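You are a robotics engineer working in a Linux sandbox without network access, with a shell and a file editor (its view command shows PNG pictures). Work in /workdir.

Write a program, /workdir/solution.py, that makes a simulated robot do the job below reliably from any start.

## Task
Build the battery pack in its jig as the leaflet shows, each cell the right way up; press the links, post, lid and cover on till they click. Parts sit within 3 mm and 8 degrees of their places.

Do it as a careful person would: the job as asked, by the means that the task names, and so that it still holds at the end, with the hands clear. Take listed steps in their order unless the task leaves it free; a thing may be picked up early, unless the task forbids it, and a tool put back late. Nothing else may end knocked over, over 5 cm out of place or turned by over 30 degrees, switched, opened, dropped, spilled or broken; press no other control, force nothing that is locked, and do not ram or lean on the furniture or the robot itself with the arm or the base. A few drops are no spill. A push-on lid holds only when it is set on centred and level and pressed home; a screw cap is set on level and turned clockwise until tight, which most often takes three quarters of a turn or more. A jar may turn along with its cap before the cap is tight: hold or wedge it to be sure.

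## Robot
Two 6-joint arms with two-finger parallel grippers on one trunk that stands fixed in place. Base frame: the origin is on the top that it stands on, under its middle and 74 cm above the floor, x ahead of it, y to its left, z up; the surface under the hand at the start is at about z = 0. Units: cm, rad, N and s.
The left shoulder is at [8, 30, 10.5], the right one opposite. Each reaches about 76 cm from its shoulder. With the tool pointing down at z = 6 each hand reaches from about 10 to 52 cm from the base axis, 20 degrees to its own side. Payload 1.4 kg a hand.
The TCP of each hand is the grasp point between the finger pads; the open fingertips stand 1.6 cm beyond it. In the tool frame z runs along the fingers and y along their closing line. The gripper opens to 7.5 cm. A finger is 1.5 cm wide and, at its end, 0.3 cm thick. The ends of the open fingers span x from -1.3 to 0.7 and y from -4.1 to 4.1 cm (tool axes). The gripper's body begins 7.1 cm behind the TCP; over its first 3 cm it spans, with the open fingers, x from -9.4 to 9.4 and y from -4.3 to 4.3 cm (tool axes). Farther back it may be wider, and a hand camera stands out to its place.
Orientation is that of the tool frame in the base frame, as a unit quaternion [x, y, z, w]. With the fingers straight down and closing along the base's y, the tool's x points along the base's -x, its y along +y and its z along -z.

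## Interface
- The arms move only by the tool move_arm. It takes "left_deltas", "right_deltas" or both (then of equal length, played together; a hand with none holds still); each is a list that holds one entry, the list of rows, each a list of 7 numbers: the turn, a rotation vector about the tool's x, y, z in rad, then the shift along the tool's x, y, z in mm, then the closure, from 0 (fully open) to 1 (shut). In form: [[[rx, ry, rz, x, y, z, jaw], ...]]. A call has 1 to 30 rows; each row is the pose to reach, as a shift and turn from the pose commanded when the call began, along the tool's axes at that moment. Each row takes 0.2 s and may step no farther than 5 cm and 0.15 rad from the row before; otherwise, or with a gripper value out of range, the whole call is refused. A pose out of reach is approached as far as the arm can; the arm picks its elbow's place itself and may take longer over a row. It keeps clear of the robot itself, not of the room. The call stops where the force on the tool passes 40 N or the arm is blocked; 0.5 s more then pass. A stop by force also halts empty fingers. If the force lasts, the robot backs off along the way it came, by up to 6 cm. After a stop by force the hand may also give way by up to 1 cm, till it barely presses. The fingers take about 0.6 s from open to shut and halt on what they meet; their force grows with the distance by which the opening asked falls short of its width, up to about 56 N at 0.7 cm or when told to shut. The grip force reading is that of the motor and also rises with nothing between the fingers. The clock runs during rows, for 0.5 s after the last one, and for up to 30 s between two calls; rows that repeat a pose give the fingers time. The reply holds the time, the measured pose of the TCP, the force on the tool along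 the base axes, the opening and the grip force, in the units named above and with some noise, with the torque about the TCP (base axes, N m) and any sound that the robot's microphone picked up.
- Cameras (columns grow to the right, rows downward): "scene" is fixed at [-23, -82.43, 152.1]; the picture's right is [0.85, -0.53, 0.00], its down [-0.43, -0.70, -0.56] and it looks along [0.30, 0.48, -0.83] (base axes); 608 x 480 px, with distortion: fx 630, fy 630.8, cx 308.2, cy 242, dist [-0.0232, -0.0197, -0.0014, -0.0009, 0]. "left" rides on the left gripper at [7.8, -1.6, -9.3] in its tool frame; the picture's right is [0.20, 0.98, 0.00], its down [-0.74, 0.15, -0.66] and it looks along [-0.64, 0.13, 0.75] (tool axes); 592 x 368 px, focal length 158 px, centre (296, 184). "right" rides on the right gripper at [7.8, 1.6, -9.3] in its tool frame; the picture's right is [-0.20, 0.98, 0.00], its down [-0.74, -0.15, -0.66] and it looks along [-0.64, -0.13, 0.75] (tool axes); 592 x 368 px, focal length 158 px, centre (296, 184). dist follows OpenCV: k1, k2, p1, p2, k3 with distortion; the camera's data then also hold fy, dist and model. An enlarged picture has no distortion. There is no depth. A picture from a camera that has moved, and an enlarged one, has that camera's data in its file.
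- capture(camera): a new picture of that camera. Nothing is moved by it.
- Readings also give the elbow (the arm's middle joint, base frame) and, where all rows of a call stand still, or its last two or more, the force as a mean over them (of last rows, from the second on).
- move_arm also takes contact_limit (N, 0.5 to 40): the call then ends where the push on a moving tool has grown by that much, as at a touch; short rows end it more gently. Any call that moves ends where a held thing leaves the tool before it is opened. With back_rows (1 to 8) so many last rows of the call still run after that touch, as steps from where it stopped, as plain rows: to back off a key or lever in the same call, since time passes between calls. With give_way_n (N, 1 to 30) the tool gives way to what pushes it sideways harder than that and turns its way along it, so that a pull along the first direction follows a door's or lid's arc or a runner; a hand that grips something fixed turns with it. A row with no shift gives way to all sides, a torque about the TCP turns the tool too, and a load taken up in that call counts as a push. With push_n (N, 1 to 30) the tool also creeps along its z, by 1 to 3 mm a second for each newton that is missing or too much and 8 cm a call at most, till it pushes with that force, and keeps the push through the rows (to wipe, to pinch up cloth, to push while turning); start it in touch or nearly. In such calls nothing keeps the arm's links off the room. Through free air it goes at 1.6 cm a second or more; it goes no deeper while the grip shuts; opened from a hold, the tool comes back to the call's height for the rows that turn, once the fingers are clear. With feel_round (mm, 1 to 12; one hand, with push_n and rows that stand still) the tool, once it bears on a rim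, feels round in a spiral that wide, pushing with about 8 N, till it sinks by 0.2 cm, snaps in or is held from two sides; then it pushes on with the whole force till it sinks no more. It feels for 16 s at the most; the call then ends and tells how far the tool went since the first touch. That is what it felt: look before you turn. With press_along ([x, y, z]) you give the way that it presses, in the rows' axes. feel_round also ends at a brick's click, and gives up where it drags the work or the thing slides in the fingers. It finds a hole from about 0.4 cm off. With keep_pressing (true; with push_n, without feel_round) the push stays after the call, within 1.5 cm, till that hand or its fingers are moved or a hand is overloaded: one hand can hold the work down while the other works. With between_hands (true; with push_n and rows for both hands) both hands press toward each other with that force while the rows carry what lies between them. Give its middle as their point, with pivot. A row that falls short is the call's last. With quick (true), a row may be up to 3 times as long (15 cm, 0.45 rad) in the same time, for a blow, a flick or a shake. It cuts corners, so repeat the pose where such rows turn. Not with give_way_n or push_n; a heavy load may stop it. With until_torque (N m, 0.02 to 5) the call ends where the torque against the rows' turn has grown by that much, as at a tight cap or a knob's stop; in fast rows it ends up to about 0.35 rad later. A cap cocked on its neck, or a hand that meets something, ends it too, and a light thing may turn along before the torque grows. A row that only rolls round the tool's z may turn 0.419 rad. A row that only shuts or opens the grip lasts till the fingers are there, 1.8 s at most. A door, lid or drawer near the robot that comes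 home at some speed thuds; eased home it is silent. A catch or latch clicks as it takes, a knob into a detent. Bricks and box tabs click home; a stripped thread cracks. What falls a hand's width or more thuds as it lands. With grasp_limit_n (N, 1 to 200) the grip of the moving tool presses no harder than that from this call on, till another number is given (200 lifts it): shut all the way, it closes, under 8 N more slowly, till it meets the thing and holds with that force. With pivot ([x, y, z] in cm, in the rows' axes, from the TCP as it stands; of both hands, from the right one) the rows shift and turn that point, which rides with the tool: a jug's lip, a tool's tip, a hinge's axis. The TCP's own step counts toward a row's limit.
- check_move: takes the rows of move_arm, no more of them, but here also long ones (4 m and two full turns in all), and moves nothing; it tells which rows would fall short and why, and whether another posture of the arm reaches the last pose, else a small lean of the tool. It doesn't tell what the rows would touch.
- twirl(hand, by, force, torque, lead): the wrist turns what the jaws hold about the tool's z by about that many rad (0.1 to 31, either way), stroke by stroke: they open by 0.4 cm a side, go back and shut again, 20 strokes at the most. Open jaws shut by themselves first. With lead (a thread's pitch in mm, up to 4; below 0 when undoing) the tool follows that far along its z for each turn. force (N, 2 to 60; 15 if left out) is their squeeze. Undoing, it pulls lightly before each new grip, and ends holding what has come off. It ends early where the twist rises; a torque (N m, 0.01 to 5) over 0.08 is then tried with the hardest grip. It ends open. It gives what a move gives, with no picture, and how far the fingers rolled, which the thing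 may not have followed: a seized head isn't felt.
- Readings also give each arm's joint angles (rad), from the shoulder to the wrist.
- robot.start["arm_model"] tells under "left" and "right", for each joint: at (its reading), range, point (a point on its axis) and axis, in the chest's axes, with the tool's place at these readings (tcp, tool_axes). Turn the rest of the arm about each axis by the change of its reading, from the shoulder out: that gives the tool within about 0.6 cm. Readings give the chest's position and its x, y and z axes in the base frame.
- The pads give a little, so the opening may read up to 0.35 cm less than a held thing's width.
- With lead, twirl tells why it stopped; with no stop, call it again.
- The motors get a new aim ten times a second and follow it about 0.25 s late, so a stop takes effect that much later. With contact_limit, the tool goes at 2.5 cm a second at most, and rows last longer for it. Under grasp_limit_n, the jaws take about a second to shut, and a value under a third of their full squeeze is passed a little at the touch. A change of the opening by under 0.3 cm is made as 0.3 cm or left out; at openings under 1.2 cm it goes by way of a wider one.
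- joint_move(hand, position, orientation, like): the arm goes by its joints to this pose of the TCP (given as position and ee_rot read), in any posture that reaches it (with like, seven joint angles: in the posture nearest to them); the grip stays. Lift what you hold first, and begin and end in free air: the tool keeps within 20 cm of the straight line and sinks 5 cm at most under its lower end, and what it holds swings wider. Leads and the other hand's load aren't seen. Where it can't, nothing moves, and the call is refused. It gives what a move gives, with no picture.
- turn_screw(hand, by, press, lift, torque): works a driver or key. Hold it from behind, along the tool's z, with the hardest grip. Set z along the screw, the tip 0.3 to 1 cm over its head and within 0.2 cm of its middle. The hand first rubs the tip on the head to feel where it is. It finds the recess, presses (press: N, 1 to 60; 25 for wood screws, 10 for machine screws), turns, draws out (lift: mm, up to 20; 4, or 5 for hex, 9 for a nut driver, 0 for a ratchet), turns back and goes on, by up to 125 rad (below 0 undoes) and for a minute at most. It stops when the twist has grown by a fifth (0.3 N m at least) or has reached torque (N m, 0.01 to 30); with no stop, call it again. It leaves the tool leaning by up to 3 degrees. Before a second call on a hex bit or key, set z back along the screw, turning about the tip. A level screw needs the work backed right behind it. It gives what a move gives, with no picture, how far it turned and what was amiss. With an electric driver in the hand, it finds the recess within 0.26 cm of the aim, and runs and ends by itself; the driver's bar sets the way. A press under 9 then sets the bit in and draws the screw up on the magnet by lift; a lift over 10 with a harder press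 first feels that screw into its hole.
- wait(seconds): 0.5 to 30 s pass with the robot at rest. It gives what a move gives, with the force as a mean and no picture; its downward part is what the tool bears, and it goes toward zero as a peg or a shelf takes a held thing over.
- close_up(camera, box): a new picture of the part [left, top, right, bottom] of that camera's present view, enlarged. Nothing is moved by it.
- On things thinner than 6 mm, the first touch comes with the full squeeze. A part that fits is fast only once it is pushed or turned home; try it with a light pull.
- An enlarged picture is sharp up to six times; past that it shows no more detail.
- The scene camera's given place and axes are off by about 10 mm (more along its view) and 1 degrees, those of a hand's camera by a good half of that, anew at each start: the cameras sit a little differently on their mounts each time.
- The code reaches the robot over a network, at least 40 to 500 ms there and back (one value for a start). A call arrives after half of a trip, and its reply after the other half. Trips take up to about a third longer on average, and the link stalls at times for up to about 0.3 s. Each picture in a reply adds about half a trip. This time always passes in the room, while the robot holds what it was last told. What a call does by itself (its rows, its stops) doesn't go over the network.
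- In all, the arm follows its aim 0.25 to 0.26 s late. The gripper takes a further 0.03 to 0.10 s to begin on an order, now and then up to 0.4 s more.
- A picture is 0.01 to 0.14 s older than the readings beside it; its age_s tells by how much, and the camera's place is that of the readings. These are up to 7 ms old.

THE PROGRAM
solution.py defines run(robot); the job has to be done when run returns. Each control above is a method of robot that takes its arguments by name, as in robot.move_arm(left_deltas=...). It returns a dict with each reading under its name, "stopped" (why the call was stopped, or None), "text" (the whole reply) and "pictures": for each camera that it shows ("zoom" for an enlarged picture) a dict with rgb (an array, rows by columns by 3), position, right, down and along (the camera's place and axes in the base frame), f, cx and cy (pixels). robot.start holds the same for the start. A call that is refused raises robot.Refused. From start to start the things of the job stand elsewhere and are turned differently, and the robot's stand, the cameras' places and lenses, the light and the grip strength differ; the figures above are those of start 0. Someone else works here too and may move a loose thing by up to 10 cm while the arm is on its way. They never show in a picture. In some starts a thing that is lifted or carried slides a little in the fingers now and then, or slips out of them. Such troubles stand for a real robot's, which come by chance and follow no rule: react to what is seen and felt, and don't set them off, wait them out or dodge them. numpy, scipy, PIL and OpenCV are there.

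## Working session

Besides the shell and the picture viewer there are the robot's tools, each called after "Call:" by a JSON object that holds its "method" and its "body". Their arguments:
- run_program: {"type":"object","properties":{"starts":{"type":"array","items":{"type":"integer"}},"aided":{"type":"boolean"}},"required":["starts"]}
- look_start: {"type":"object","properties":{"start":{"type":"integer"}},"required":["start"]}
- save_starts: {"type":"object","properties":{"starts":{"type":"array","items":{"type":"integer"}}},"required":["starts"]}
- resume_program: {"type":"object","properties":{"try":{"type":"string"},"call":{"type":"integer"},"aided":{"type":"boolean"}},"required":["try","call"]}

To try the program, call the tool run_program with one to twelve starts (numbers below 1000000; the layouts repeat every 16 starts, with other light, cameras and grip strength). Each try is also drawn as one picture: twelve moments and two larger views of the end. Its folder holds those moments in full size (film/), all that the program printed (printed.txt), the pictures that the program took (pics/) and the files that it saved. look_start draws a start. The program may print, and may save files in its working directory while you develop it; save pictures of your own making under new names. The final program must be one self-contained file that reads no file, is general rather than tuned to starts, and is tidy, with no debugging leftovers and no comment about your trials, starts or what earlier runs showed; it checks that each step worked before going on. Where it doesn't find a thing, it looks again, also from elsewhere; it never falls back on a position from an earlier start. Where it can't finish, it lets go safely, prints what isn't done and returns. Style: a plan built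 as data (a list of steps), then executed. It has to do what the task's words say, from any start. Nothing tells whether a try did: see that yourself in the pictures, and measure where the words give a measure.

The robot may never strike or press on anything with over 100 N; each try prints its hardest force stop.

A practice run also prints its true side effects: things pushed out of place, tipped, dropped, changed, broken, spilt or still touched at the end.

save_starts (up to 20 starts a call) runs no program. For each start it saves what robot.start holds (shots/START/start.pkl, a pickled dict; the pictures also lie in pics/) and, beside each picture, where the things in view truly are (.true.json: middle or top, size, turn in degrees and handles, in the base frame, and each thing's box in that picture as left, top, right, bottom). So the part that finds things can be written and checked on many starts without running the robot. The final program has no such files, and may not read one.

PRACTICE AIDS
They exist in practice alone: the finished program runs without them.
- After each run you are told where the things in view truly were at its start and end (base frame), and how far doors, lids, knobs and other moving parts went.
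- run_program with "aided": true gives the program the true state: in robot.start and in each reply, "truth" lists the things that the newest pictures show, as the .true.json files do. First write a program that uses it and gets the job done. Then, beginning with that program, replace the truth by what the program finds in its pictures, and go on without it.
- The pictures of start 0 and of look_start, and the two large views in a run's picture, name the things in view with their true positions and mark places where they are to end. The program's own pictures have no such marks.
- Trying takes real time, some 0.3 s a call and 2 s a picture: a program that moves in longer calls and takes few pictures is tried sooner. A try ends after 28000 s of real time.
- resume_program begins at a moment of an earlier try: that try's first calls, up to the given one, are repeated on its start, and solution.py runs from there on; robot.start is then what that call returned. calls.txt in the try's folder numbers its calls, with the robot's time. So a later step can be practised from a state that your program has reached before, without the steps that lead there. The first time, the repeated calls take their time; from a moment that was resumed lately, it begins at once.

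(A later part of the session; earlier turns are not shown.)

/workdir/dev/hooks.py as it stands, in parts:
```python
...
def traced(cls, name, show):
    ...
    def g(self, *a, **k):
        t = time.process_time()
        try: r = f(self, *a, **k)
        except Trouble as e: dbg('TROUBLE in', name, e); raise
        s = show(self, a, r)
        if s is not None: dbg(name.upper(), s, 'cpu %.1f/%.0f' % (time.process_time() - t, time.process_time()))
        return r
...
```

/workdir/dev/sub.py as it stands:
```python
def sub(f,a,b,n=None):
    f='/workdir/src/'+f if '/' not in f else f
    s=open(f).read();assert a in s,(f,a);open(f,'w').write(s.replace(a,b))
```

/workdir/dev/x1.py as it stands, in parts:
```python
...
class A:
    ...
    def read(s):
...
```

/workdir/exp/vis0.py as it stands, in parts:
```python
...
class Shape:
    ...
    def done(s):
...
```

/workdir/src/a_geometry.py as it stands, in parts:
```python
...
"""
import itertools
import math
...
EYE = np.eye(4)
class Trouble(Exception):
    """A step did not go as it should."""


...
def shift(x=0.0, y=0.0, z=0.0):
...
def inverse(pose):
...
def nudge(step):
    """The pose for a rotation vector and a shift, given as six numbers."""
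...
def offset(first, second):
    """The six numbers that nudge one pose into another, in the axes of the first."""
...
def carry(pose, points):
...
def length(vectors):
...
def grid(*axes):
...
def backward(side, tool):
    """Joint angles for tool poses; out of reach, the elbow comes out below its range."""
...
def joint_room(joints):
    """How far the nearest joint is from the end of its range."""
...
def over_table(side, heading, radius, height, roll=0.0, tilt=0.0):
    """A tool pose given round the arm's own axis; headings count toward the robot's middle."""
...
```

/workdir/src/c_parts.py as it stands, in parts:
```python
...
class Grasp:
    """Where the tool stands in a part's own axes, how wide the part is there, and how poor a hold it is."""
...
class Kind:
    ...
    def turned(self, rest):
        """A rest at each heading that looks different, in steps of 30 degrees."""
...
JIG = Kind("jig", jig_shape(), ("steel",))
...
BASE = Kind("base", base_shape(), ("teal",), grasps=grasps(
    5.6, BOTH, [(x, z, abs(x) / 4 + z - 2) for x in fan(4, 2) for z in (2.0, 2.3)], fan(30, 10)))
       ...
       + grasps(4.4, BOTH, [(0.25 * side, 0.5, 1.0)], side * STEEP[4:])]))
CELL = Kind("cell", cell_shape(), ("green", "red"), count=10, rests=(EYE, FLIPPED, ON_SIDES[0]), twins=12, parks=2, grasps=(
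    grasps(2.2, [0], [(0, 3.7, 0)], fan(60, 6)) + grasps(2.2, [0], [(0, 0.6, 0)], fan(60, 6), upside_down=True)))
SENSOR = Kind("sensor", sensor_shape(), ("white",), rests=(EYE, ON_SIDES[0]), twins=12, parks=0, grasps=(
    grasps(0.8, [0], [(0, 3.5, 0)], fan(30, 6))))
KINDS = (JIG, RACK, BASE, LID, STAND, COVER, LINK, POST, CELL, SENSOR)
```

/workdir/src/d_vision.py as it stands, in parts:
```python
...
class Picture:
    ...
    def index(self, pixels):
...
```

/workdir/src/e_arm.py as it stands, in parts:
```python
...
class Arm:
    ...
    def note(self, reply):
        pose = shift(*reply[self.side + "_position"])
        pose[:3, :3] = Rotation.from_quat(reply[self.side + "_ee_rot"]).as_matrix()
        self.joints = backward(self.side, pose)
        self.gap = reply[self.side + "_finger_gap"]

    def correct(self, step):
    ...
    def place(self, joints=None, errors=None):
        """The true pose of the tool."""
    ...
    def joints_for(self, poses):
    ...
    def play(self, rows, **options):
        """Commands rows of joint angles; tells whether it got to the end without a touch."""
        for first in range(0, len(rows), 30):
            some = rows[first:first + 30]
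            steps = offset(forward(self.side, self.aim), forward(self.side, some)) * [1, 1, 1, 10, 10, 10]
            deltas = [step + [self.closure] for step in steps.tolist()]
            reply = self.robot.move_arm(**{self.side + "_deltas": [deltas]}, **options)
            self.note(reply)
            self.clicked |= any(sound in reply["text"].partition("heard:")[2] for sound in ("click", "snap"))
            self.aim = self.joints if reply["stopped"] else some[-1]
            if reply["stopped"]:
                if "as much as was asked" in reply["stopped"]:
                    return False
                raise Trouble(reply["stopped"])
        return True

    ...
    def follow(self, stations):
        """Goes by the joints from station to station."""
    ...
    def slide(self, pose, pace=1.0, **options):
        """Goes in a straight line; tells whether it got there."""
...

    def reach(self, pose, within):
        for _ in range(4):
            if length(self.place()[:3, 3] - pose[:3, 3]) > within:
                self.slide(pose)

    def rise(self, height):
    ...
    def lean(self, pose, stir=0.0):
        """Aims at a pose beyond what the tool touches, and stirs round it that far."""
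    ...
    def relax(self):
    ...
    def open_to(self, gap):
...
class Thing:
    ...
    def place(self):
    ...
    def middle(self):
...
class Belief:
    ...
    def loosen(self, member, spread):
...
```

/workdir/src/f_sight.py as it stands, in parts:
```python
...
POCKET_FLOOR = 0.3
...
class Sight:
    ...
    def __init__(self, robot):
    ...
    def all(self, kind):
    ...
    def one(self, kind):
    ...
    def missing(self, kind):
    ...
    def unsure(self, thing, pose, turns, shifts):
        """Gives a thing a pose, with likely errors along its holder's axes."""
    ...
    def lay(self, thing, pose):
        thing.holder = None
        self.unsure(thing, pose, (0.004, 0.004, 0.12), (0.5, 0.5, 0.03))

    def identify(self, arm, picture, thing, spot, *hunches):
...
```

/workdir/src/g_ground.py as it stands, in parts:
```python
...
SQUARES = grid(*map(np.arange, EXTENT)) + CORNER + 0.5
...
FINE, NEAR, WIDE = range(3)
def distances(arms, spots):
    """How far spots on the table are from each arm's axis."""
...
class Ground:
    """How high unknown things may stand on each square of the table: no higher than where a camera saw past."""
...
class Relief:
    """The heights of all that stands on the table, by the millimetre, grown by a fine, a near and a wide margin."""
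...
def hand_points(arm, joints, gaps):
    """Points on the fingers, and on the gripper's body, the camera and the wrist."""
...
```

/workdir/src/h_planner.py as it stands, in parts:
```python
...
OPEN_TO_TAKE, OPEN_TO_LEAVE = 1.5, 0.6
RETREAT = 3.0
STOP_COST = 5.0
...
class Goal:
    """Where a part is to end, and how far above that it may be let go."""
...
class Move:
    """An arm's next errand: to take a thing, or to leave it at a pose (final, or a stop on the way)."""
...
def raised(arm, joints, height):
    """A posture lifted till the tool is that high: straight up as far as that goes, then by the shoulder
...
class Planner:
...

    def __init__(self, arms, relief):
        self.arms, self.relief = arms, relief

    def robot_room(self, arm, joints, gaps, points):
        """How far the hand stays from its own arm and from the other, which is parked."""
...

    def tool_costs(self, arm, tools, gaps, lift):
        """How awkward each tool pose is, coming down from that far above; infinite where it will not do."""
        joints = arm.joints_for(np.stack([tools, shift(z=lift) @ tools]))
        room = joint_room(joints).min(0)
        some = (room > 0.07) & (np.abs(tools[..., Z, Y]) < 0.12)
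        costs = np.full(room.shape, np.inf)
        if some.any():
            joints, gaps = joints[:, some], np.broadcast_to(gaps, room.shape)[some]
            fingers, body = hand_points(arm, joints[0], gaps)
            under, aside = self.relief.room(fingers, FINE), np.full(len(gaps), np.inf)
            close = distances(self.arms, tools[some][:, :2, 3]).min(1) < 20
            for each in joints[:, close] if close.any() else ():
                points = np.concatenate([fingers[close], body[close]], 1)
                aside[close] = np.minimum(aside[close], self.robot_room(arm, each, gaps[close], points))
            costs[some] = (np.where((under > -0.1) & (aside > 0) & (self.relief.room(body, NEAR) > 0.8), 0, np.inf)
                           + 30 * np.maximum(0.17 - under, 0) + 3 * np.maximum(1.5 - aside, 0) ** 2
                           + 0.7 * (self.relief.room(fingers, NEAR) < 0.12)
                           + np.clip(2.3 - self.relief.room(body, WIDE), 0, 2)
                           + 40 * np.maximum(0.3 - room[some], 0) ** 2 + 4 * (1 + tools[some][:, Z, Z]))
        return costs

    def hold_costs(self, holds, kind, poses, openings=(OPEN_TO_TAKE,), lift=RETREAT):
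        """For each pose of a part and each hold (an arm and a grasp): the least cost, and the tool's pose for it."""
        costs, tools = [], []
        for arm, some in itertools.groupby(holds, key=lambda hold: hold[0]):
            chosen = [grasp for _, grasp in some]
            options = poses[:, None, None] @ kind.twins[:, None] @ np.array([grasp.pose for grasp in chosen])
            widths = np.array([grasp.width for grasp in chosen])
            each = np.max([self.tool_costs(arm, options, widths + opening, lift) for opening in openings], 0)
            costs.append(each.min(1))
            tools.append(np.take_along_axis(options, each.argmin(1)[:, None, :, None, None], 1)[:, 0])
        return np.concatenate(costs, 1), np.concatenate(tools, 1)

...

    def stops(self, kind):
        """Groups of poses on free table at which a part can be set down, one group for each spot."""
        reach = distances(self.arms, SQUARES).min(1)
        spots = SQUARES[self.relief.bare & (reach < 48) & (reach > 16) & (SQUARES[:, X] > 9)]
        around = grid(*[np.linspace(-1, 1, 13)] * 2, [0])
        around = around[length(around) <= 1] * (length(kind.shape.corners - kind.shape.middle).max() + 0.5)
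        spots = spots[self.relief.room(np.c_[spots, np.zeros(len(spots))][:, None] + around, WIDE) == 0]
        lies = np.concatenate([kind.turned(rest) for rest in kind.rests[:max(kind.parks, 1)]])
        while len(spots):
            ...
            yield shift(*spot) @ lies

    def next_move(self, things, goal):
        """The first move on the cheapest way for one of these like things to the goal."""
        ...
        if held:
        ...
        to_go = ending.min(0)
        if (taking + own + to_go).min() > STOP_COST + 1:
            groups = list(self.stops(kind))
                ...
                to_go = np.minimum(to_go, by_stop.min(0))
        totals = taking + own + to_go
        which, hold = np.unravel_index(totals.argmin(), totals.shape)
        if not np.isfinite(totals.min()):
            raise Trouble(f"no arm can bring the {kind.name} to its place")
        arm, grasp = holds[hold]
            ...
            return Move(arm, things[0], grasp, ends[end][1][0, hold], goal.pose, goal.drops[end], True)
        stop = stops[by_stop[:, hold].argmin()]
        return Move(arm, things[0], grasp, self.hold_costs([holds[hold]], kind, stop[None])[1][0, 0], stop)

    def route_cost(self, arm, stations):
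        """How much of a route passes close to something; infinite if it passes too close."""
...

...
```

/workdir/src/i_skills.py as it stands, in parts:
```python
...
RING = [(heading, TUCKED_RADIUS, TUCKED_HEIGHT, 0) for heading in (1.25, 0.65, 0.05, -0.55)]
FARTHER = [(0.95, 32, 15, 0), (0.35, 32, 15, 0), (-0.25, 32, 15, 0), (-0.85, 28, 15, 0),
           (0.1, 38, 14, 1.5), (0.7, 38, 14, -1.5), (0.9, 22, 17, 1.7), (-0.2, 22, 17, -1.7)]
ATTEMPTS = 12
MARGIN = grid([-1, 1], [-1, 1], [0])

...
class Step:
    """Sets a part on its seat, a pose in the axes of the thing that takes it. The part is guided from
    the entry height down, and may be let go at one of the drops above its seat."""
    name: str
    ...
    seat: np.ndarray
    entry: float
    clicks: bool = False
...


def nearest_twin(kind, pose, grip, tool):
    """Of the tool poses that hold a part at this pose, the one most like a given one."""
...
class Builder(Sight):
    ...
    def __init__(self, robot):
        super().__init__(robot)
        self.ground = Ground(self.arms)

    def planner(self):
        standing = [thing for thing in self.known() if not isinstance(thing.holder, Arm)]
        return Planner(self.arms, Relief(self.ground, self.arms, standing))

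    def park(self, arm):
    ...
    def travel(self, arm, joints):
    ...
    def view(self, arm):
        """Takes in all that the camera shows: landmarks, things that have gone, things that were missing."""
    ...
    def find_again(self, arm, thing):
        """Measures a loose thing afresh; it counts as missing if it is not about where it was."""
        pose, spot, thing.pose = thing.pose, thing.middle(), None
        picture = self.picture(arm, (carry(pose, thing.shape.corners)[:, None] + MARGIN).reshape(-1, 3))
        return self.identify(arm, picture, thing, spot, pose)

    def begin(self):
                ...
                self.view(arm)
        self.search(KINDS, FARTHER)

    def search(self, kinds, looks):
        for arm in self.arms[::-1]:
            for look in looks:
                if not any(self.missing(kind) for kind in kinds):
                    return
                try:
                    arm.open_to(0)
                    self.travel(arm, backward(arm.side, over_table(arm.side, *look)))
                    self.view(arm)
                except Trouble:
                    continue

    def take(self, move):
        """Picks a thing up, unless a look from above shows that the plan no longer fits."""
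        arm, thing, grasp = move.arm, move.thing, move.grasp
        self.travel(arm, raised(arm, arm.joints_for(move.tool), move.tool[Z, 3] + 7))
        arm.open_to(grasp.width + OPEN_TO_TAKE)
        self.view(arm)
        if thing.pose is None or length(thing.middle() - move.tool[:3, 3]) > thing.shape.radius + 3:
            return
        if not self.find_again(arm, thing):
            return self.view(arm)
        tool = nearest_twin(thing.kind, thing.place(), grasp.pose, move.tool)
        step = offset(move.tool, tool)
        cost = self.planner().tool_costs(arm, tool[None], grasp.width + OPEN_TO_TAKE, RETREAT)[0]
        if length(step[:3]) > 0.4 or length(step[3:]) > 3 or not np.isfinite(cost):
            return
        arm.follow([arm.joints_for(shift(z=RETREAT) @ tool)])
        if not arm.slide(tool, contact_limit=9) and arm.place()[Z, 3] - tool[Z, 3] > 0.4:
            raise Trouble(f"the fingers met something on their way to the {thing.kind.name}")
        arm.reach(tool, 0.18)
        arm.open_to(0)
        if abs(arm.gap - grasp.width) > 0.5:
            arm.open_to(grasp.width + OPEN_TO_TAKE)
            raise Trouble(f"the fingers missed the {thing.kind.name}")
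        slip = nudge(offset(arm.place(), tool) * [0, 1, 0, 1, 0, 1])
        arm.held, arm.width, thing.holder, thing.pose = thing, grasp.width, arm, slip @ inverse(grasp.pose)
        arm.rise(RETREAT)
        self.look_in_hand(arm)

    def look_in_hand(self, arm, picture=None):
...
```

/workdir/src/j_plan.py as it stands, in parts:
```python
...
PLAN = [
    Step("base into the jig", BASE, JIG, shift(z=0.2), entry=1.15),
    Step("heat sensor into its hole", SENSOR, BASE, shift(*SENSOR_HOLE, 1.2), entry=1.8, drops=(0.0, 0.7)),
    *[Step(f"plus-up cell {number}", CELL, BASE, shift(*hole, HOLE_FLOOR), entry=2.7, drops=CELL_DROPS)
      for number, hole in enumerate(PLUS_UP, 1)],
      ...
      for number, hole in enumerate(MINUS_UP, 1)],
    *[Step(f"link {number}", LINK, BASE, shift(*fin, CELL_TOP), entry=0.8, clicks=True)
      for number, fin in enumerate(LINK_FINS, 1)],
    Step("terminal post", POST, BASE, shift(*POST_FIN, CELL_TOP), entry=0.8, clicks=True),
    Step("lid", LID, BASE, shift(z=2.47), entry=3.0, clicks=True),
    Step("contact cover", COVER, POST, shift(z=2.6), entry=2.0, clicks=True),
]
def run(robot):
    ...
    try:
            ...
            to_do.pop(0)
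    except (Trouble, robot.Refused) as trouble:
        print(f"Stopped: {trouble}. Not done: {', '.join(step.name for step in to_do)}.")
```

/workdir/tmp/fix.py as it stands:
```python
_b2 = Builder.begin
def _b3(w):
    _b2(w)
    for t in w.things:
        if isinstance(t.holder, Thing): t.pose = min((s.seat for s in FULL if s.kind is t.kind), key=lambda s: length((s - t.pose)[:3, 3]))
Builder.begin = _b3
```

```bash
cd /workdir && cat > /tmp/p.py <<'EOF'
exec(open('/workdir/dev/sub.py').read())
import re
s=open('/workdir/src/i_skills.py').read()
head=s[:s.index('    def search(self')]
head=head.replace('''    """Sets a part on its seat, a pose in the axes of the thing that takes it. The part is guided from
    the entry height down, and may be let go at one of the drops above its seat."""''','''    """Sets a part on its seat, a pose in the axes of the thing that takes it. At the entered height over
    its seat it is past every rim; it is then pressed till it clicks, or let go at one of the drops."""''').replace('    entry: float','    entered: float')
head=head.replace('ATTEMPTS = 12\n','ATTEMPTS = 24\nHARDEST_PUSH = 33\n')
head=head.replace('''        self.ground = Ground(self.arms)
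''','''        self.ground = Ground(self.arms)
        self.failures, self.last_seen = [], None
''').replace('Relief(self.ground, self.arms, standing))','Relief(self.ground, self.arms, standing), self.failures)')
head=head.replace('''        pose, spot, thing.pose = thing.pose, thing.middle(), None
''','''        pose, self.last_seen, thing.pose = thing.pose, thing.middle(), None
''').replace('thing, spot, pose)','thing, self.last_seen, pose)')
head=head.replace('''        self.search(KINDS, FARTHER)
''','''        self.search(KINDS, [(arm, look) for arm in self.arms[::-1] for look in FARTHER])
''')
open('/workdir/src/i_skills.py','w').write(head+'''    def search(self, kinds, looks):
        for arm, look in looks:
            if not any(self.missing(kind) for kind in kinds):
                return
            try:
                arm.open_to(0)
                self.travel(arm, backward(arm.side, over_table(arm.side, *look)))
                self.view(arm)
            except Trouble:
                continue

    def all_looks(self):
        """Every look of both arms, first those toward where a thing was last seen."""
        looks = [(arm, look) for arm in self.arms for look in RING + FARTHER + INWARD]
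        if self.last_seen is None:
            return looks
        middles = [carry(over_table(arm.side, *look), np.array([[-9, 0, look[2]]]))[0] for arm, look in looks]
        return [looks[index] for index in np.argsort(length(middles - self.last_seen))]

    def take(self, move):
        """Picks a thing up, unless a look from above shows that the plan no longer fits."""
        arm, thing, grasp = move.arm, move.thing, move.grasp
        arm.open_to(min(arm.gap, grasp.width + OPEN_TO_TAKE))
        self.travel(arm, raised(arm, arm.joints_for(move.tool), move.tool[Z, 3] + 7))
        arm.open_to(grasp.width + OPEN_TO_TAKE)
        self.view(arm)
        if thing.pose is None or length(thing.middle() - move.tool[:3, 3]) > thing.shape.radius + 3:
            return
        if not self.find_again(arm, thing):
            return self.view(arm)
        tool = nearest_twin(thing.kind, thing.place(), grasp.pose, move.tool)
        step = offset(move.tool, tool)
        if length(step[:3]) > 0.4 or length(step[3:]) > 3 or not self.planner().fits(arm, tool, grasp.width + OPEN_TO_TAKE):
            return
        arm.follow([arm.joints_for(shift(z=RETREAT) @ tool)])
        if not arm.feel_down(tool):
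            raise Trouble(f"the fingers met something on their way to the {thing.kind.name}")
        arm.reach(tool, 0.18)
        arm.open_to(0)
        if abs(arm.gap - grasp.width) > 0.5:
            arm.open_to(grasp.width + OPEN_TO_TAKE)
            raise Trouble(f"the fingers missed the {thing.kind.name}")
        slip = nudge(offset(arm.place(), tool) * [0, 1, 0, 1, 0, 1])
        arm.held, arm.width, thing.holder, thing.pose = thing, grasp.width, arm, slip @ inverse(grasp.pose)
        arm.rise(RETREAT)
        self.look_in_hand(arm)

    def look_in_hand(self, arm):
        thing, pose = arm.held, arm.held.pose
        for slack in (1, 3, 8):
            self.unsure(thing, pose, (0.02, 0.05 * slack, 0.02), (0.2 * slack ** 0.7, 0.05, 0.2 * slack ** 0.7))
            if self.look(arm, thing, edges=0.66):
                return
        raise Trouble(f"the {thing.kind.name} does not show in the fingers")

    def let_go(self, arm):
        arm.relax()
        thing, pose = arm.held, arm.held.place()
        arm.held = None
        self.lay(thing, pose)
        arm.open_to(arm.width + OPEN_TO_LEAVE)
        arm.rise(RETREAT)

    def set_down(self, move):
        """Leaves the held thing on the table."""
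        arm, thing = move.arm, move.thing
        self.travel(arm, arm.joints_for(shift(z=RETREAT) @ move.tool))
        self.look_in_hand(arm)
        tool = nearest_twin(thing.kind, move.target, inverse(thing.pose), move.tool)
        arm.slide(shift(z=0.6) @ tool)
        arm.slide(shift(z=-0.25) @ tool, pace=0.3, free=False)
        self.let_go(arm)
        self.lay(thing, move.target)

    def look_at_pack(self, arm, holder):
        """Measures the thing that takes a part."""
        base = self.one(BASE) if holder.kind is not JIG else holder
        picture = self.picture(arm, np.concatenate([carry(one.place(), one.shape.corners) for one in (base, holder)]))
        self.belief.loosen(holder, np.diag([0.001] * 3 + [0.02] * 3) ** 2 * bool(holder.holder))
        if not self.look(arm, holder, picture, edges=0.52) and not self.look(arm, holder, edges=0.52):
            raise Trouble(f"the {holder.kind.name} does not show clearly")

    def insert(self, move, step):
        """Lines the held part up over its seat, guides it in and presses it home; tells whether it tried."""
        arm, thing, holder = move.arm, move.thing, self.one(step.onto)
        hover = self.planner().hover(thing.kind, move.target)
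        self.travel(arm, arm.joints_for(shift(z=hover - move.drop) @ move.tool))
        self.look_at_pack(arm, holder)
        self.look_in_hand(arm)
        seat = nearest_twin(thing.kind, holder.place() @ step.seat, inverse(thing.pose), move.tool)
        if length(offset(move.tool, shift(z=move.drop) @ seat) / [0.1, 0.1, 0.1, 0.5, 0.5, 0.5]) > 1:
            return False
        arm.clicked = False
        arm.slide(shift(z=hover - 0.5) @ seat)
        arm.reach(shift(z=hover - 0.5) @ seat, 0.13)
        entered = self.ease_down(arm, seat, step.entered if step.clicks else move.drop + 0.12, step.entered)
        if not entered or (step.clicks and not self.press(arm, seat)):
            arm.slide(shift(z=hover) @ seat)
            raise Trouble(f"the {thing.kind.name} does not go home")
        self.let_go(arm)
        thing.holder, thing.pose = holder, step.seat
        return True

    @staticmethod
    def ease_down(arm, seat, goal, enough):
        """Works the held part down toward a height over its seat with a light push, and stirs where it
        sticks before it is deep enough."""
        stir, height = 0.0, arm.place()[Z, 3] - seat[Z, 3]
        while height > goal and stir < (0.8 if height > enough else 0.1) and not arm.clicked:
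            before, lower = height, max(height - 0.8, goal - 0.25)
            if stir:
                arm.lean(shift(z=lower - 0.3) @ seat, stir)
            else:
                arm.slide(shift(z=lower) @ seat, pace=0.4, free=False)
            height = arm.place()[Z, 3] - seat[Z, 3]
            stir = 0.0 if before - height > 0.3 else max(stir + 0.12, 0.25)
        return arm.clicked or height <= max(goal, enough)

    @staticmethod
    def press(arm, seat):
        """Pushes down harder and harder; tells whether something clicked."""
        for depth in np.arange(0.6, 9, 0.6):
            if arm.clicked or arm.push > HARDEST_PUSH:
                break
            arm.lean(shift(z=-depth) @ seat)
        return arm.clicked

    def inspect(self, arm, thing, step):
        """Checks that a part sits on its seat; if not, it counts as loose again."""
        arm.follow([raised(arm, arm.joints, arm.place()[Z, 3] + 3)])
        self.look_at_pack(arm, thing.holder)
        for slack in (1, 4):
            self.unsure(thing, step.seat, (0.02 * slack,) * 3, (0.06 * slack, 0.06 * slack, 0.25 * slack))
            if self.look(arm, thing):
                break
        else:
            if not step.clicks:
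                self.last_seen, thing.pose, thing.holder = thing.middle(), None, None
                raise Trouble(f"the {thing.kind.name} is not where it was put")
        seen = offset(step.seat, thing.pose)
        if not step.clicks and (length(seen[:2]) > 0.1 or length(seen[3:]) > 0.45):
            self.lay(thing, thing.place())
            raise Trouble(f"the {thing.kind.name} does not sit right")
        self.unsure(thing, step.seat, (0.005,) * 3, (0.03,) * 3)
        return seen

    def advance(self, step):
        """Makes one move toward a step's end; tells whether the step is done."""
        held = [arm.held for arm in self.arms if arm.held]
        if not held:
            self.search((step.kind, step.onto), self.all_looks())
            if self.missing(step.kind) or self.missing(step.onto):
                raise Hopeless(f"the {(self.missing(step.kind) or self.missing(step.onto))[0].kind.name} is not to be found")
        things = held or [thing for thing in self.all(step.kind) if thing.loose]
        move = self.planner().next_move(things, Goal(self.one(step.onto).place() @ step.seat, step.drops))
        try:
            if not held:
                self.take(move)
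            elif not move.final:
                self.set_down(move)
            elif self.insert(move, step):
                self.inspect(move.arm, move.thing, step)
                return True
        except Trouble:
            self.failures.append(move)
            raise
        return False

    def recover(self):
        """Takes stock after some trouble, and draws the hands back from the work."""
        for arm in self.arms:
            if arm.dropped():
                thing, arm.held = arm.held, None
                self.last_seen, thing.pose, thing.holder = thing.middle() * [1, 1, 0], None, None
            arm.relax()
            if arm.place()[Z, 3] < 10:
                arm.follow([raised(arm, arm.joints, arm.place()[Z, 3] + RETREAT)])

    def accomplish(self, step):
        self.failures, troubled = [], False
        for _ in range(ATTEMPTS):
            try:
                if troubled:
                    self.recover()
                troubled = False
                if self.advance(step):
                    return
            except Trouble as trouble:
                print(f"{step.name}: {trouble}")
                troubled = True
        raise Hopeless("too many tries")

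    def finish(self):
        """Sets down whatever is still held, and parks both arms."""
        for arm in self.arms:
            with contextlib.suppress(Trouble, Hopeless):
                self.recover()
                if arm.held:
                    self.set_down(self.planner().nearest_stop(arm))
        for arm in self.arms:
            with contextlib.suppress(Trouble):
                self.park(arm)
''')
sub('i_skills.py','ATTEMPTS = 24','INWARD = [(heading, 17, 14, 0, -0.25) for heading in (1.2, 0.6, 0.0, -0.6)]\nATTEMPTS = 24')
sub('a_geometry.py','import itertools','import contextlib\nimport itertools')
sub('a_geometry.py','''    """A step did not go as it should."""
''','''    """A move did not go as it should."""


class Hopeless(Exception):
    """The job cannot be finished."""
''')
sub('e_arm.py','''        self.gap = reply[self.side + "_finger_gap"]
''','''        self.gap, self.push = reply[self.side + "_finger_gap"], reply[self.side + "_ft_force"][Z]

    def dropped(self):
        return self.held is not None and self.gap < 0.4
''')
sub('e_arm.py','''            self.aim = self.joints if reply["stopped"] else some[-1]
            if reply["stopped"]:
                if "as much as was asked" in reply["stopped"]:
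                    return False
                raise Trouble(reply["stopped"])
''','''            stopped = reply["stopped"] or ("the arm fell short" if " short" in reply["text"] else "")
            self.aim = self.joints if stopped else some[-1]
            if "as much as was asked" in stopped:
                return False
            if stopped or self.dropped():
                raise Trouble(stopped or f"the {self.held.kind.name} has left the fingers")
''')
sub('e_arm.py','''    def reach(self, pose, within):
''','''    def feel_down(self, pose):
        """Goes down to a pose, unless it touches something twice at the same height."""
        touched = np.inf
        while not self.slide(pose, contact_limit=9) and self.place()[Z, 3] - pose[Z, 3] > 0.4:
            if touched - self.place()[Z, 3] < 0.25:
                return False
            touched = self.place()[Z, 3]
        return True

    def reach(self, pose, within):
''')
sub('h_planner.py','''    def __init__(self, arms, relief):
        self.arms, self.relief = arms, relief
''','''    def __init__(self, arms, relief, failures):
        self.arms, self.relief, self.failures = arms, relief, failures
''')
s=open('/workdir/src/h_planner.py').read()
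a=s.index('    def tool_costs(');b=s.index('    def hold_costs(')
s=s[:a]+'''    def tool_costs(self, arm, tools, gaps, lift):
        """How awkward each tool pose is, coming down from that far above; infinite where it will not do."""
        costs = np.full(tools.shape[:-2], np.inf)
        some = (np.abs(tools[..., Z, Y]) < 0.12) & (tools[..., Z, Z] < -0.3)
        joints = arm.joints_for(np.stack([tools[some], shift(z=lift) @ tools[some]]))
        room = joint_room(joints).min(0)
        some[some], joints, room = room > 0.07, joints[:, room > 0.07], room[room > 0.07]
        if not some.any():
            return costs
        tools, gaps = tools[some], np.broadcast_to(gaps, some.shape)[some]
        fingers, body = hand_points(arm, joints[0], gaps)
        under, aside = self.relief.room(fingers, FINE), np.full(len(gaps), np.inf)
        close = distances(self.arms, tools[:, :2, 3]).min(1) < 20
        if close.any():
            points = np.concatenate([fingers[close], body[close]], 1)
            aside[close] = np.min([self.robot_room(arm, each, gaps[close], points) for each in joints[:, close]], 0)
        failed = sum(length(tools[:, :3] * [8, 8, 8, 1] - move.tool[:3] * [8, 8, 8, 1]).max(1) < 2
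                     for move in self.failures if move.arm is arm)
        costs[some] = (np.where((under > -0.1) & (aside > 0) & (self.relief.room(body, NEAR) > 0.8), 0, np.inf)
                       + 30 * np.maximum(0.17 - under, 0) + 0.7 * (self.relief.room(fingers, NEAR) < 0.12)
                       + 3 * np.maximum(1.5 - aside, 0) ** 2 + np.clip(2.3 - self.relief.room(body, WIDE), 0, 2)
                       + 40 * np.maximum(0.3 - room, 0) ** 2 + 4 * (1 + tools[:, Z, Z]) + 2 * failed ** 2)
        return costs

    def fits(self, arm, tool, gap):
        return np.isfinite(self.tool_costs(arm, tool[None], gap, RETREAT)[0])

'''+s[b:]
a=s.index('    def stops(');b=s.index('    def next_move(')
s=s[:a]+'''    def stops(self, kind, rests):
        """Groups of poses on free table at which a part can be set down, one group for each spot."""
        reach = distances(self.arms, SQUARES).min(1)
        spots = SQUARES[self.relief.bare & (reach < 48) & (reach > 16) & (SQUARES[:, X] > 9)]
        around = grid(*[np.linspace(-1, 1, 13)] * 2, [0])
        around = around[length(around) <= 1] * (kind.shape.radius + 0.5)
        spots = spots[self.relief.room(np.c_[spots, np.zeros(len(spots))][:, None] + around, WIDE) == 0]
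        lies, groups = np.concatenate([kind.turned(rest) for rest in rests]), []
        while len(spots):
            spot = spots[np.argmin(distances(self.arms, spots).max(1))]
            spots = spots[length(spots - spot) > (6 if len(lies) > 2 else 3.5)]
            groups.append(shift(*spot) @ lies)
        return groups

    def stop_move(self, arm, stops):
        """The cheapest of these stops for the thing that an arm holds, if one will do."""
        grasp = Grasp(inverse(arm.held.pose), arm.width, 0)
        costs, tools = self.hold_costs([(arm, grasp)], arm.held.kind, stops)
        if not np.isfinite(costs.min()):
            raise Hopeless("there is no room on the table")
        return Move(arm, arm.held, grasp, tools[costs.argmin(), 0], stops[costs.argmin()])

    def nearest_stop(self, arm):
        return self.stop_move(arm, np.concatenate(self.stops(arm.held.kind, arm.held.kind.rests) or [[EYE]]))

'''+s[b:]
a=s.index('        if (taking + own + to_go).min() > STOP_COST');b=s.index('        totals = taking')
s=s[:a]+'''        for rests, bearable in ((kind.rests[:kind.parks], STOP_COST + 1), (kind.rests, 8 * STOP_COST)):
            groups = self.stops(kind, rests) if len(rests) and (taking + own + to_go).min() > bearable else []
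            if groups:
                stops = np.concatenate(groups)
                stopping = np.concatenate([self.hold_costs(holds, kind, group)[0] for group in groups])
                regrasps = np.where(np.arange(len(holds)) < len(holds) - held, own, np.inf)
                for _ in range(4):
                    by_stop = stopping + STOP_COST + (stopping + regrasps + to_go).min(1, keepdims=True)
                    to_go = np.minimum(to_go, by_stop.min(0))
'''+s[b:]
s=s.replace('raise Trouble(f"no arm can','raise Hopeless(f"no arm can')
a=s.index('        stop = stops[by_stop');b=s.index('    def route_cost')
s=s[:a]+'        return self.stop_move(arm, stops[by_stop[:, hold].argmin()][None])\n\n'+s[b:]
open('/workdir/src/h_planner.py','w').write(s)
sub('c_parts.py','twins=12, parks=0,','twins=12,')
sub('f_sight.py','''        thing.holder = None
        self.unsure(thing, pose, (0.004, 0.004, 0.12), (0.5, 0.5, 0.03))
''','''        """Takes a thing to be loose, and about at this pose."""
        thing.holder = None
        perched = 1 + 10 * (carry(pose, thing.shape.corners)[:, Z].min() > POCKET_FLOOR + 0.3)
        self.unsure(thing, pose, (0.004 * perched, 0.004 * perched, 0.12), (0.5, 0.5, 0.03 * perched))
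''')
s=open('/workdir/src/j_plan.py').read()
for a,b in (('entry=1.15','entered=0.35'),('entry=1.8','entered=1.0'),('entry=2.7','entered=1.9'),('entry=0.8','entered=0.45'),('entry=3.0','entered=0.4'),('entry=2.0','entered=0.6')): s=s.replace(a,b)
s=s.replace('(Trouble, robot.Refused)','(Trouble, Hopeless, robot.Refused)')+'    builder.finish()\n'
open('/workdir/src/j_plan.py','w').write(s)
sub('/workdir/dev/plan1.py','except Trouble as e','except (Trouble,Hopeless) as e')
EOF
python3 /tmp/p.py && dev/mk.sh dev/hooks.py; python3 dev/plan1.py runs/019_start32; python3 - <<'EOF'
exec(open('/workdir/dev/common.py').read())
for l in INWARD+FARTHER: print(round(float(joint_room(backward('left',over_table('left',*l)))),2),end=' ')
EOF
python3 dev/rs.py runs/020_start34 10 tmp/fix.py
```

```text
import 1.4s
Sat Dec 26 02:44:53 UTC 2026
start32 32s baseintot:L0>(40,40)0 L0>0 | heatsenso:R12>12 | L6>6 | L12>12 | L6>6d1.4 | L18>18d1.4 | L24>24d1.8 | L6>6d1.4 | L6>6d1.4 | L12>12d1.4 | L24>24d1.8 | L12>12d1.8 | L5>5 | R10>10 | R5>5 | L20>20 | terminalp:R20>(17,-17)20 R30>60 | lid:R20>20 | contactco:R20>20
-0.02 -0.02 -0.02 -0.02 0.05 0.05 0.05 0.1 0.05 0.05 0.02 0.02 import 1.0s
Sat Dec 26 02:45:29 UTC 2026
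call ['441', '626.7', 's', 'move_arm'] 627.0
```

```bash
cd /workdir && cat > /tmp/p.py <<'EOF'
exec(open('/workdir/dev/sub.py').read())
sub('i_skills.py','(heading, 17, 14, 0, -0.25)','(heading, 17, 12.5, 0, -0.22)')
EOF
python3 /tmp/p.py; python3 - <<'EOF'
exec(open('/workdir/dev/common.py').read())
for l in INWARD: print(round(float(joint_room(backward('left',over_table('left',*l)))),2),end=' ')
EOF
python3 dev/rs.py runs/020_start34 10 tmp/fix.py
```

```text
0.06 0.06 0.06 0.06 import 1.0s
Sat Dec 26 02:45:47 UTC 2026
call ['441', '626.7', 's', 'move_arm'] 627.0
```

Call:
{"method": "resume_program", "body": {"try": "runs/020_start34", "call": 441, "aided": true}}

```text
start 34: the program crashed; ended at 990 s after 226 calls; force stops 0; side effects: none; picture: runs/025_start34/film.png
truly, at the start (base frame, cm): pack base middle [40.1, -3.2, 2.7], turned -109.0 degrees; green cell middle [16.1, 23.6, 2.2], turned -152.0 degrees; green cell middle [26.4, 16.6, 2.5], turned -81.0 degrees; green cell middle [25.8, 20.7, 2.5], turned -81.0 degrees; green cell middle [27.1, 12.4, 2.5], turned -81.0 degrees; green cell middle [27.7, 8.3, 2.5], turned -81.0 degrees; green cell middle [30.5, 25.7, 2.5], turned -81.0 degrees; green cell middle [40.2, 21.9, 2.2], turned -95.0 degrees; green cell middle [31.1, 21.6, 2.5], turned -81.0 degrees; green cell middle [37.9, 16.3, 2.2], turned 62.0 degrees; green cell middle [33.1, 9.1, 2.5], turned -81.0 degrees; heat sensor middle [45.2, -20.9, 2.4], turned -81.0 degrees; cell link middle [39.5, -29.9, 0.5], turned -97.0 degrees; cell link middle [47.7, -40.1, 0.5], turned 142.0 degrees; cell link middle [14.3, -34.9, 0.5], turned -54.0 degrees; cell link middle [29.1, -33.0, 0.5], turned 7.0 degrees
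truly, at the end (base frame, cm): pack base middle [28.0, -8.0, 3.1], turned -81.0 degrees; green cell middle [28.9, -5.5, 2.9], turned 134.0 degrees; green cell middle [28.5, -2.9, 2.9], turned -135.0 degrees; green cell middle [30.2, -13.5, 2.9], turned -71.0 degrees; terminal post middle [27.3, -3.1, 7.3], turned -82.0 degrees; pack lid middle [28.1, -8.4, 4.6], turned -81.0 degrees; contact cover middle [17.9, -10.8, 1.1], turned -17.0 degrees; hammer case middle [21.0, 42.6, 4.1], turned -81.0 degrees; motor sleeve middle [16.6, 51.5, 4.1], turned -81.0 degrees; drive anvil middle [33.3, 54.1, 4.3], turned 9.0 degrees; vane rotor middle [32.4, 60.1, 4.4], turned -81.0 degrees; leaflet middle [62.0, -3.1, 13.3], turned -81.0 degrees
lid: the base does not show clearly
Traceback (most recent call last):
  File "solution.py", line 1756, in run
    builder.accomplish(to_do[0])
    ~~~~~~~~~~~~~~~~~~^^^^^^^^^^
  File "solution.py", line 1805, in g
    try: r = f(self, *a, **k)
             ~^^^^^^^^^^^^^^^
  File "solution.py", line 1710, in accomplish
    if self.advance(step):
       ~~~~~~~~~~~~^^^^^^
  File "solution.py", line 1679, in advance
    move = self.planner().next_move(things, Goal(self.one(step.onto).place() @ step.seat, step.drops))
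  File "solution.py", line 1805, in g
    try: r = f(self, *a, **k)
             ~^^^^^^^^^^^^^^^
  File "solution.py", line 1371, in next_move
    kind, held = things[0].kind, isinstance(things[0].holder, Arm)
                 ~~~~~~^^^
IndexError: list index out of range
```

```bash
cd /workdir; sed -n '/^ACCOMPLISH link 3/,$p' runs/025_start34/out.txt | grep -v '^VIEW' | cut -c1-175 | grep -E '^(NEXT|INSP|TROU|ACC)|heard|  M .*(post|lid|base)'; echo;  sed -n '/^ACCOMPLISH terminal/,$p' runs/025_start34/out.txt | grep '  P' | tail -30 | cut -c1-130
```

```text
ACCOMPLISH link 3 ============================== cpu 4.0/22
NEXT_MOVE right link (14.61 -36.50 -0.00 y123.0 t0.1) w1.6 tool [ 14.84 -36.85   1.91] tilt 25  drop 0.00 final False cpu 0.1/22
NEXT_MOVE right link (14.42 -36.41 3.07 y-57.4 t0.3) w1.6 tool [ 29.01 -15.3    6.59] tilt 25 (28.99 -15.10 4.82 y-84.4 t0.1) drop 0.00 final True cpu 0.0/24
  M 39 r base e0.67 p-0.29 -- (29.87 -10.88 0.22 y-84.4 t0.1) step [ 0.01  0.02  0.06 -0.57  0.   -0.1 ]
  P r t820.9 n2 [ 28.98 -15.12   6.67] off [-0.39  1.56 24.96] c F [-0. -8. 20.] g1.52  heard: snap
  M 41 r base e0.74 p-0.44 -- (29.91 -10.80 0.36 y-84.3 t0.3) step [ 0.19  0.18  0.12 -1.15  0.46  1.39]
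INSPECT link 4 [-0.59 -0.27 -0.36 -0.38 -0.13  0.6 ] cpu 0.7/26
ACCOMPLISH link 4 ============================== cpu 4.1/26
NEXT_MOVE right post (22.65 -27.79 1.00 y87.1 t89.9) w2.6 tool [ 22.83 -24.4    2.26] tilt 0  drop 0.00 final False cpu 9.0/35
  M 44 r post e0.81 p0.83 OK (22.70 -27.81 0.91 y86.8 t90.3) step [-0.27 -0.38 -0.14 -0.99  0.47 -0.13]
  M 45 r post e0.10 p0.55 -- (22.58 -26.08 0.00 y-61.5 t0.0) step [-0.03  0.01  0.59  0.57  0.7   0.03]
  M 46 r post e0.21 p0.52 -- (22.79 -26.43 0.00 y-91.4 t0.1) step [ 0.1  -0.02 -2.11 -0.51  0.42  0.04]
  M 47 r post e0.69 p0.93 OK (22.61 -27.93 4.10 y85.9 t90.0) step [-0.14 -0.21 -0.41 -0.8   0.1   0.15]
NEXT_MOVE right post (22.61 -27.93 4.10 y85.9 t90.0) w2.6 tool [ 15.97 -19.3    2.27] tilt 0 (14.35 -16.51 1.00 y-60.0 t90.0) drop 0.00 final False cpu 12.8/51
  M 48 r post e0.61 p0.91 -- (14.15 -16.48 3.80 y-59.9 t89.9) step [-0.08  0.08  0.04 -0.15 -0.04  0.05]
  M 49 r post e0.67 p0.89 OK (14.15 -16.48 3.80 y-60.0 t89.9) step [-0.17  0.06 -0.19 -0.18 -0.03  0.07]
NEXT_MOVE right post (14.35 -16.51 1.00 y-60.0 t90.0) w2.6 tool [ 16.3  -19.89   2.12] tilt 30  drop 0.00 final False cpu 0.1/53
  M 51 r post e0.93 p0.91 OK (14.30 -16.36 1.06 y-59.8 t90.1) step [ 0.16 -0.14 -0.12  0.62 -0.33 -1.52]
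  M 52 r post e0.55 p0.54 -- (16.61 -20.33 1.00 y120.3 t90.0) step [ 5.81  0.01  0.09 -0.02  2.77 -0.45]
  M 53 r post e0.13 p0.51 -- (15.23 -17.31 -0.00 y142.8 t0.0) step [-0.02 -0.01 -1.2  -0.59  0.77 -0.03]
  M 54 r post e0.91 p0.88 OK (14.48 -16.55 4.05 y-59.4 t90.0) step [ 0.18 -0.22  0.25  0.24  0.08  0.17]
NEXT_MOVE right post (14.48 -16.55 4.05 y-59.4 t90.0) w2.6 tool [29.49 -6.7   8.65] tilt 60 (29.38 -5.54 4.86 y-84.4 t0.1) drop 0.00 final True cpu 0.0/56
  M 55 r base e0.83 p0.84 OK (29.90 -10.90 0.25 y-84.4 t0.1) step [-0.01 -0.01 -0.03 -0.02  0.04 -0.05]
  M 56 r post e0.81 p0.48 OK (29.41 -5.76 6.26 y-84.9 t1.9) step [-0.51 -1.26 -0.23  0.93 -0.34 -0.12]
  P r t921.8 n2 [29.6  -6.73  8.56] off [ 1.04 -0.39 29.32] c F [ -3. -14.  16.] g2.50  heard: snap
  M 57 r base e0.61 p0.40 -- (29.96 -10.89 0.26 y-84.4 t0.1) step [ 0.1  -0.   -0.04 -0.03  0.61  0.1 ]
  M 58 r post e0.78 p0.33 OK (29.39 -5.42 4.91 y-84.7 t0.1) step [ 0.12  0.07 -0.27 -1.11  0.12  0.47]
INSPECT terminal post [ 0.06  0.03 -0.34 -0.31  0.05  0.27] cpu 0.9/59
ACCOMPLISH terminal post ============================== cpu 32.9/59
NEXT_MOVE right lid (31.46 -50.08 -0.00 y94.0 t0.1) w5.8 tool [ 31.43 -49.74   3.14] tilt 20  drop 0.00 final False cpu 0.0/59
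  M 59 r lid e0.98 p0.85 OK (31.41 -50.16 0.03 y93.8 t0.0) step [-0.    0.02 -0.25 -0.69  0.49  0.38]
  M 60 r lid e0.73 p0.40 OK (31.41 -50.16 0.04 y-86.2 t0.0) step [ 0.02 -0.02 -0.06 -0.83 -0.14  0.36]
  M 61 r lid e0.18 p0.60 -- (30.02 -50.19 -0.01 y78.0 t0.1) step [-0.04 -0.03 23.25  1.57 -2.39 -0.09]
  M 62 r lid e0.92 p0.91 OK (31.24 -50.10 2.96 y93.7 t0.4) step [-0.31  0.33 -0.01 -0.05 -0.21 -0.13]
NEXT_MOVE right lid (31.24 -50.10 2.96 y93.7 t0.4) w5.8 tool [ 29.94 -11.16   5.74] tilt 20 (29.91 -10.89 2.72 y-84.4 t0.1) drop 0.00 final True cpu 0.0/62
  M 63 r base e0.79 p0.71 OK (29.90 -10.68 0.27 y-84.1 t0.3) step [ 0.09  0.29  0.25 -2.06  0.11  0.22]
  M 64 r lid e0.99 p0.94 OK (29.90 -10.99 10.24 y-84.6 t0.5) step [-0.02  0.13  0.03 -0.11 -0.02 -0.12]
  P r t982.4 n2 [ 29.93 -11.17   5.59] off [-0.12 -0.29 22.35] c F [ 2.  0. 16.] g5.70  heard: snap
  M 65 r base e0.00 p0.97 -- (29.91 -10.86 0.25 y-84.4 t0.1) step [-0.  0. -0.  0. -0.  0.]
  M 66 r base e0.00 p0.98 -- (29.91 -10.86 0.25 y-84.4 t0.1) step [-0.  0. -0.  0. -0.  0.]
TROUBLE in inspect the base does not show clearly

  P r t939.6 n49 [ 31.47 -49.59   9.96] off [0.61 3.59 0.39] c F [-2.  1. -2.] g3.20 
  P r t940.6 n1 [ 31.46 -49.63   9.93] off [0.23 2.26 1.12] c F [-3.  1. -1.] g7.20 
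  P r t944.1 n2 [ 31.39 -49.75   6.11] off [ 0.05  0.48 -0.33] w F [1. 0. 1.] g7.20 
  P r t946.0 n5 [ 31.39 -49.91   3.07] off [ 0.04 -1.07 -0.73] w F [0. 1. 1.] g7.20 
  P r t947.6 n1 [ 31.34 -49.86   3.01] off [ 2.11 -0.77  4.62] c F [ 2. -0.  3.] g5.70 
  P r t949.2 n5 [ 31.21 -49.81   5.97] off [-1.36  0.57 -0.42] w F [ 1. -0. -2.] g5.70 
  P r t962.3 n54 [ 29.89 -11.11  13.29] off [ 1.44 -0.34 -3.61] c F [4. 2. 2.] g5.70 
  P r t964.4 n1 [ 29.9  -11.39  12.86] off [-0.42 -2.51 -0.85] w F [0. 1. 0.] g5.70 
  P r t965.2 n1 [ 29.89 -11.18  12.79] off [-0.58 -0.41 -1.5 ] w F [-1. -2. -0.] g5.70 
  P r t966.0 n1 [ 29.88 -11.16  12.85] off [-0.59 -0.18 -0.94] w F [-2. -1. -2.] g5.70 
  P r t967.4 n4 [ 30.03 -11.07  12.26] off [0.85 0.64 2.16] w F [ 2.  1. -0.] g5.70 
  P r t968.9 n4 [ 29.95 -10.96  11.69] off [0.06 1.82 2.27] w F [1. 1. 0.] g5.70 
  P r t970.3 n4 [ 30.2  -11.13  10.79] off [ 2.54  0.06 -1.05] w F [0. 1. 2.] g5.70 
  P r t971.7 n4 [ 30.08 -11.09  10.1 ] off [1.36 0.43 1.16] w F [2. 2. 1.] g5.70 
  P r t973.1 n4 [ 30.03 -11.05   9.39] off [0.9  0.84 0.92] w F [ 1. -1. -1.] g5.70 
  P r t974.7 n4 [ 30.02 -11.16   8.28] off [ 0.73 -0.19 -3.12] w F [-3. -2. -2.] g5.70 
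  P r t976.1 n4 [ 29.95 -11.04   7.36] off [ 0.04  1.01 -1.24] w F [-0. -0.  0.] g5.70 
  P r t977.5 n4 [ 30.01 -11.12   6.5 ] off [ 0.67  0.23 -0.57] w F [-0.  1.  1.] g5.70 
  P r t978.5 n2 [ 29.95 -11.13   5.87] off [ 0.08  0.04 -0.33] w F [ 1.  0. -0.] g5.70 
  P r t979.4 n1 [ 29.97 -11.09   5.75] off [0.31 0.52 5.99] c F [-0.  0.  4.] g5.70 
  P r t980.4 n2 [ 29.96 -11.08   5.73] off [ 0.22  0.63 11.79] c F [1. 0. 8.] g5.70 
  P r t981.4 n2 [ 29.97 -11.09   5.7 ] off [ 0.3   0.52 17.45] c F [ 1.  0. 12.] g5.70 
  P r t982.4 n2 [ 29.93 -11.17   5.59] off [-0.12 -0.29 22.35] c F [ 2.  0. 16.] g5.70  heard: snap
  P r t983.9 n4 [ 29.99 -11.23   5.69] off [ 0.59 -0.66  1.03] c F [-2.  0. -1.] g5.70 
  P r t985.2 n1 [ 29.91 -11.17   5.67] off [-0.23 -0.07  0.83] c F [-2. -1. -1.] g6.40 
  P r t986.8 n5 [ 30.21 -11.04   8.92] off [3.05 1.37 2.52] w F [-2. -0. -3.] g6.40 
  P r t987.6 n1 [ 30.2  -11.03  12.18] off [-0.13  0.04  2.59] w F [-1. -2. -3.] g6.40 
  P l t989.3 n1 [28.85 39.25 17.13] off [0.01 0.19 0.  ] c F [-1.  0. -1.] g2.80 
  P r t990.1 n1 [ 30.2  -10.97  12.21] off [0.01 0.2  0.2 ] c F [-1.  0.  1.] g6.40 
```

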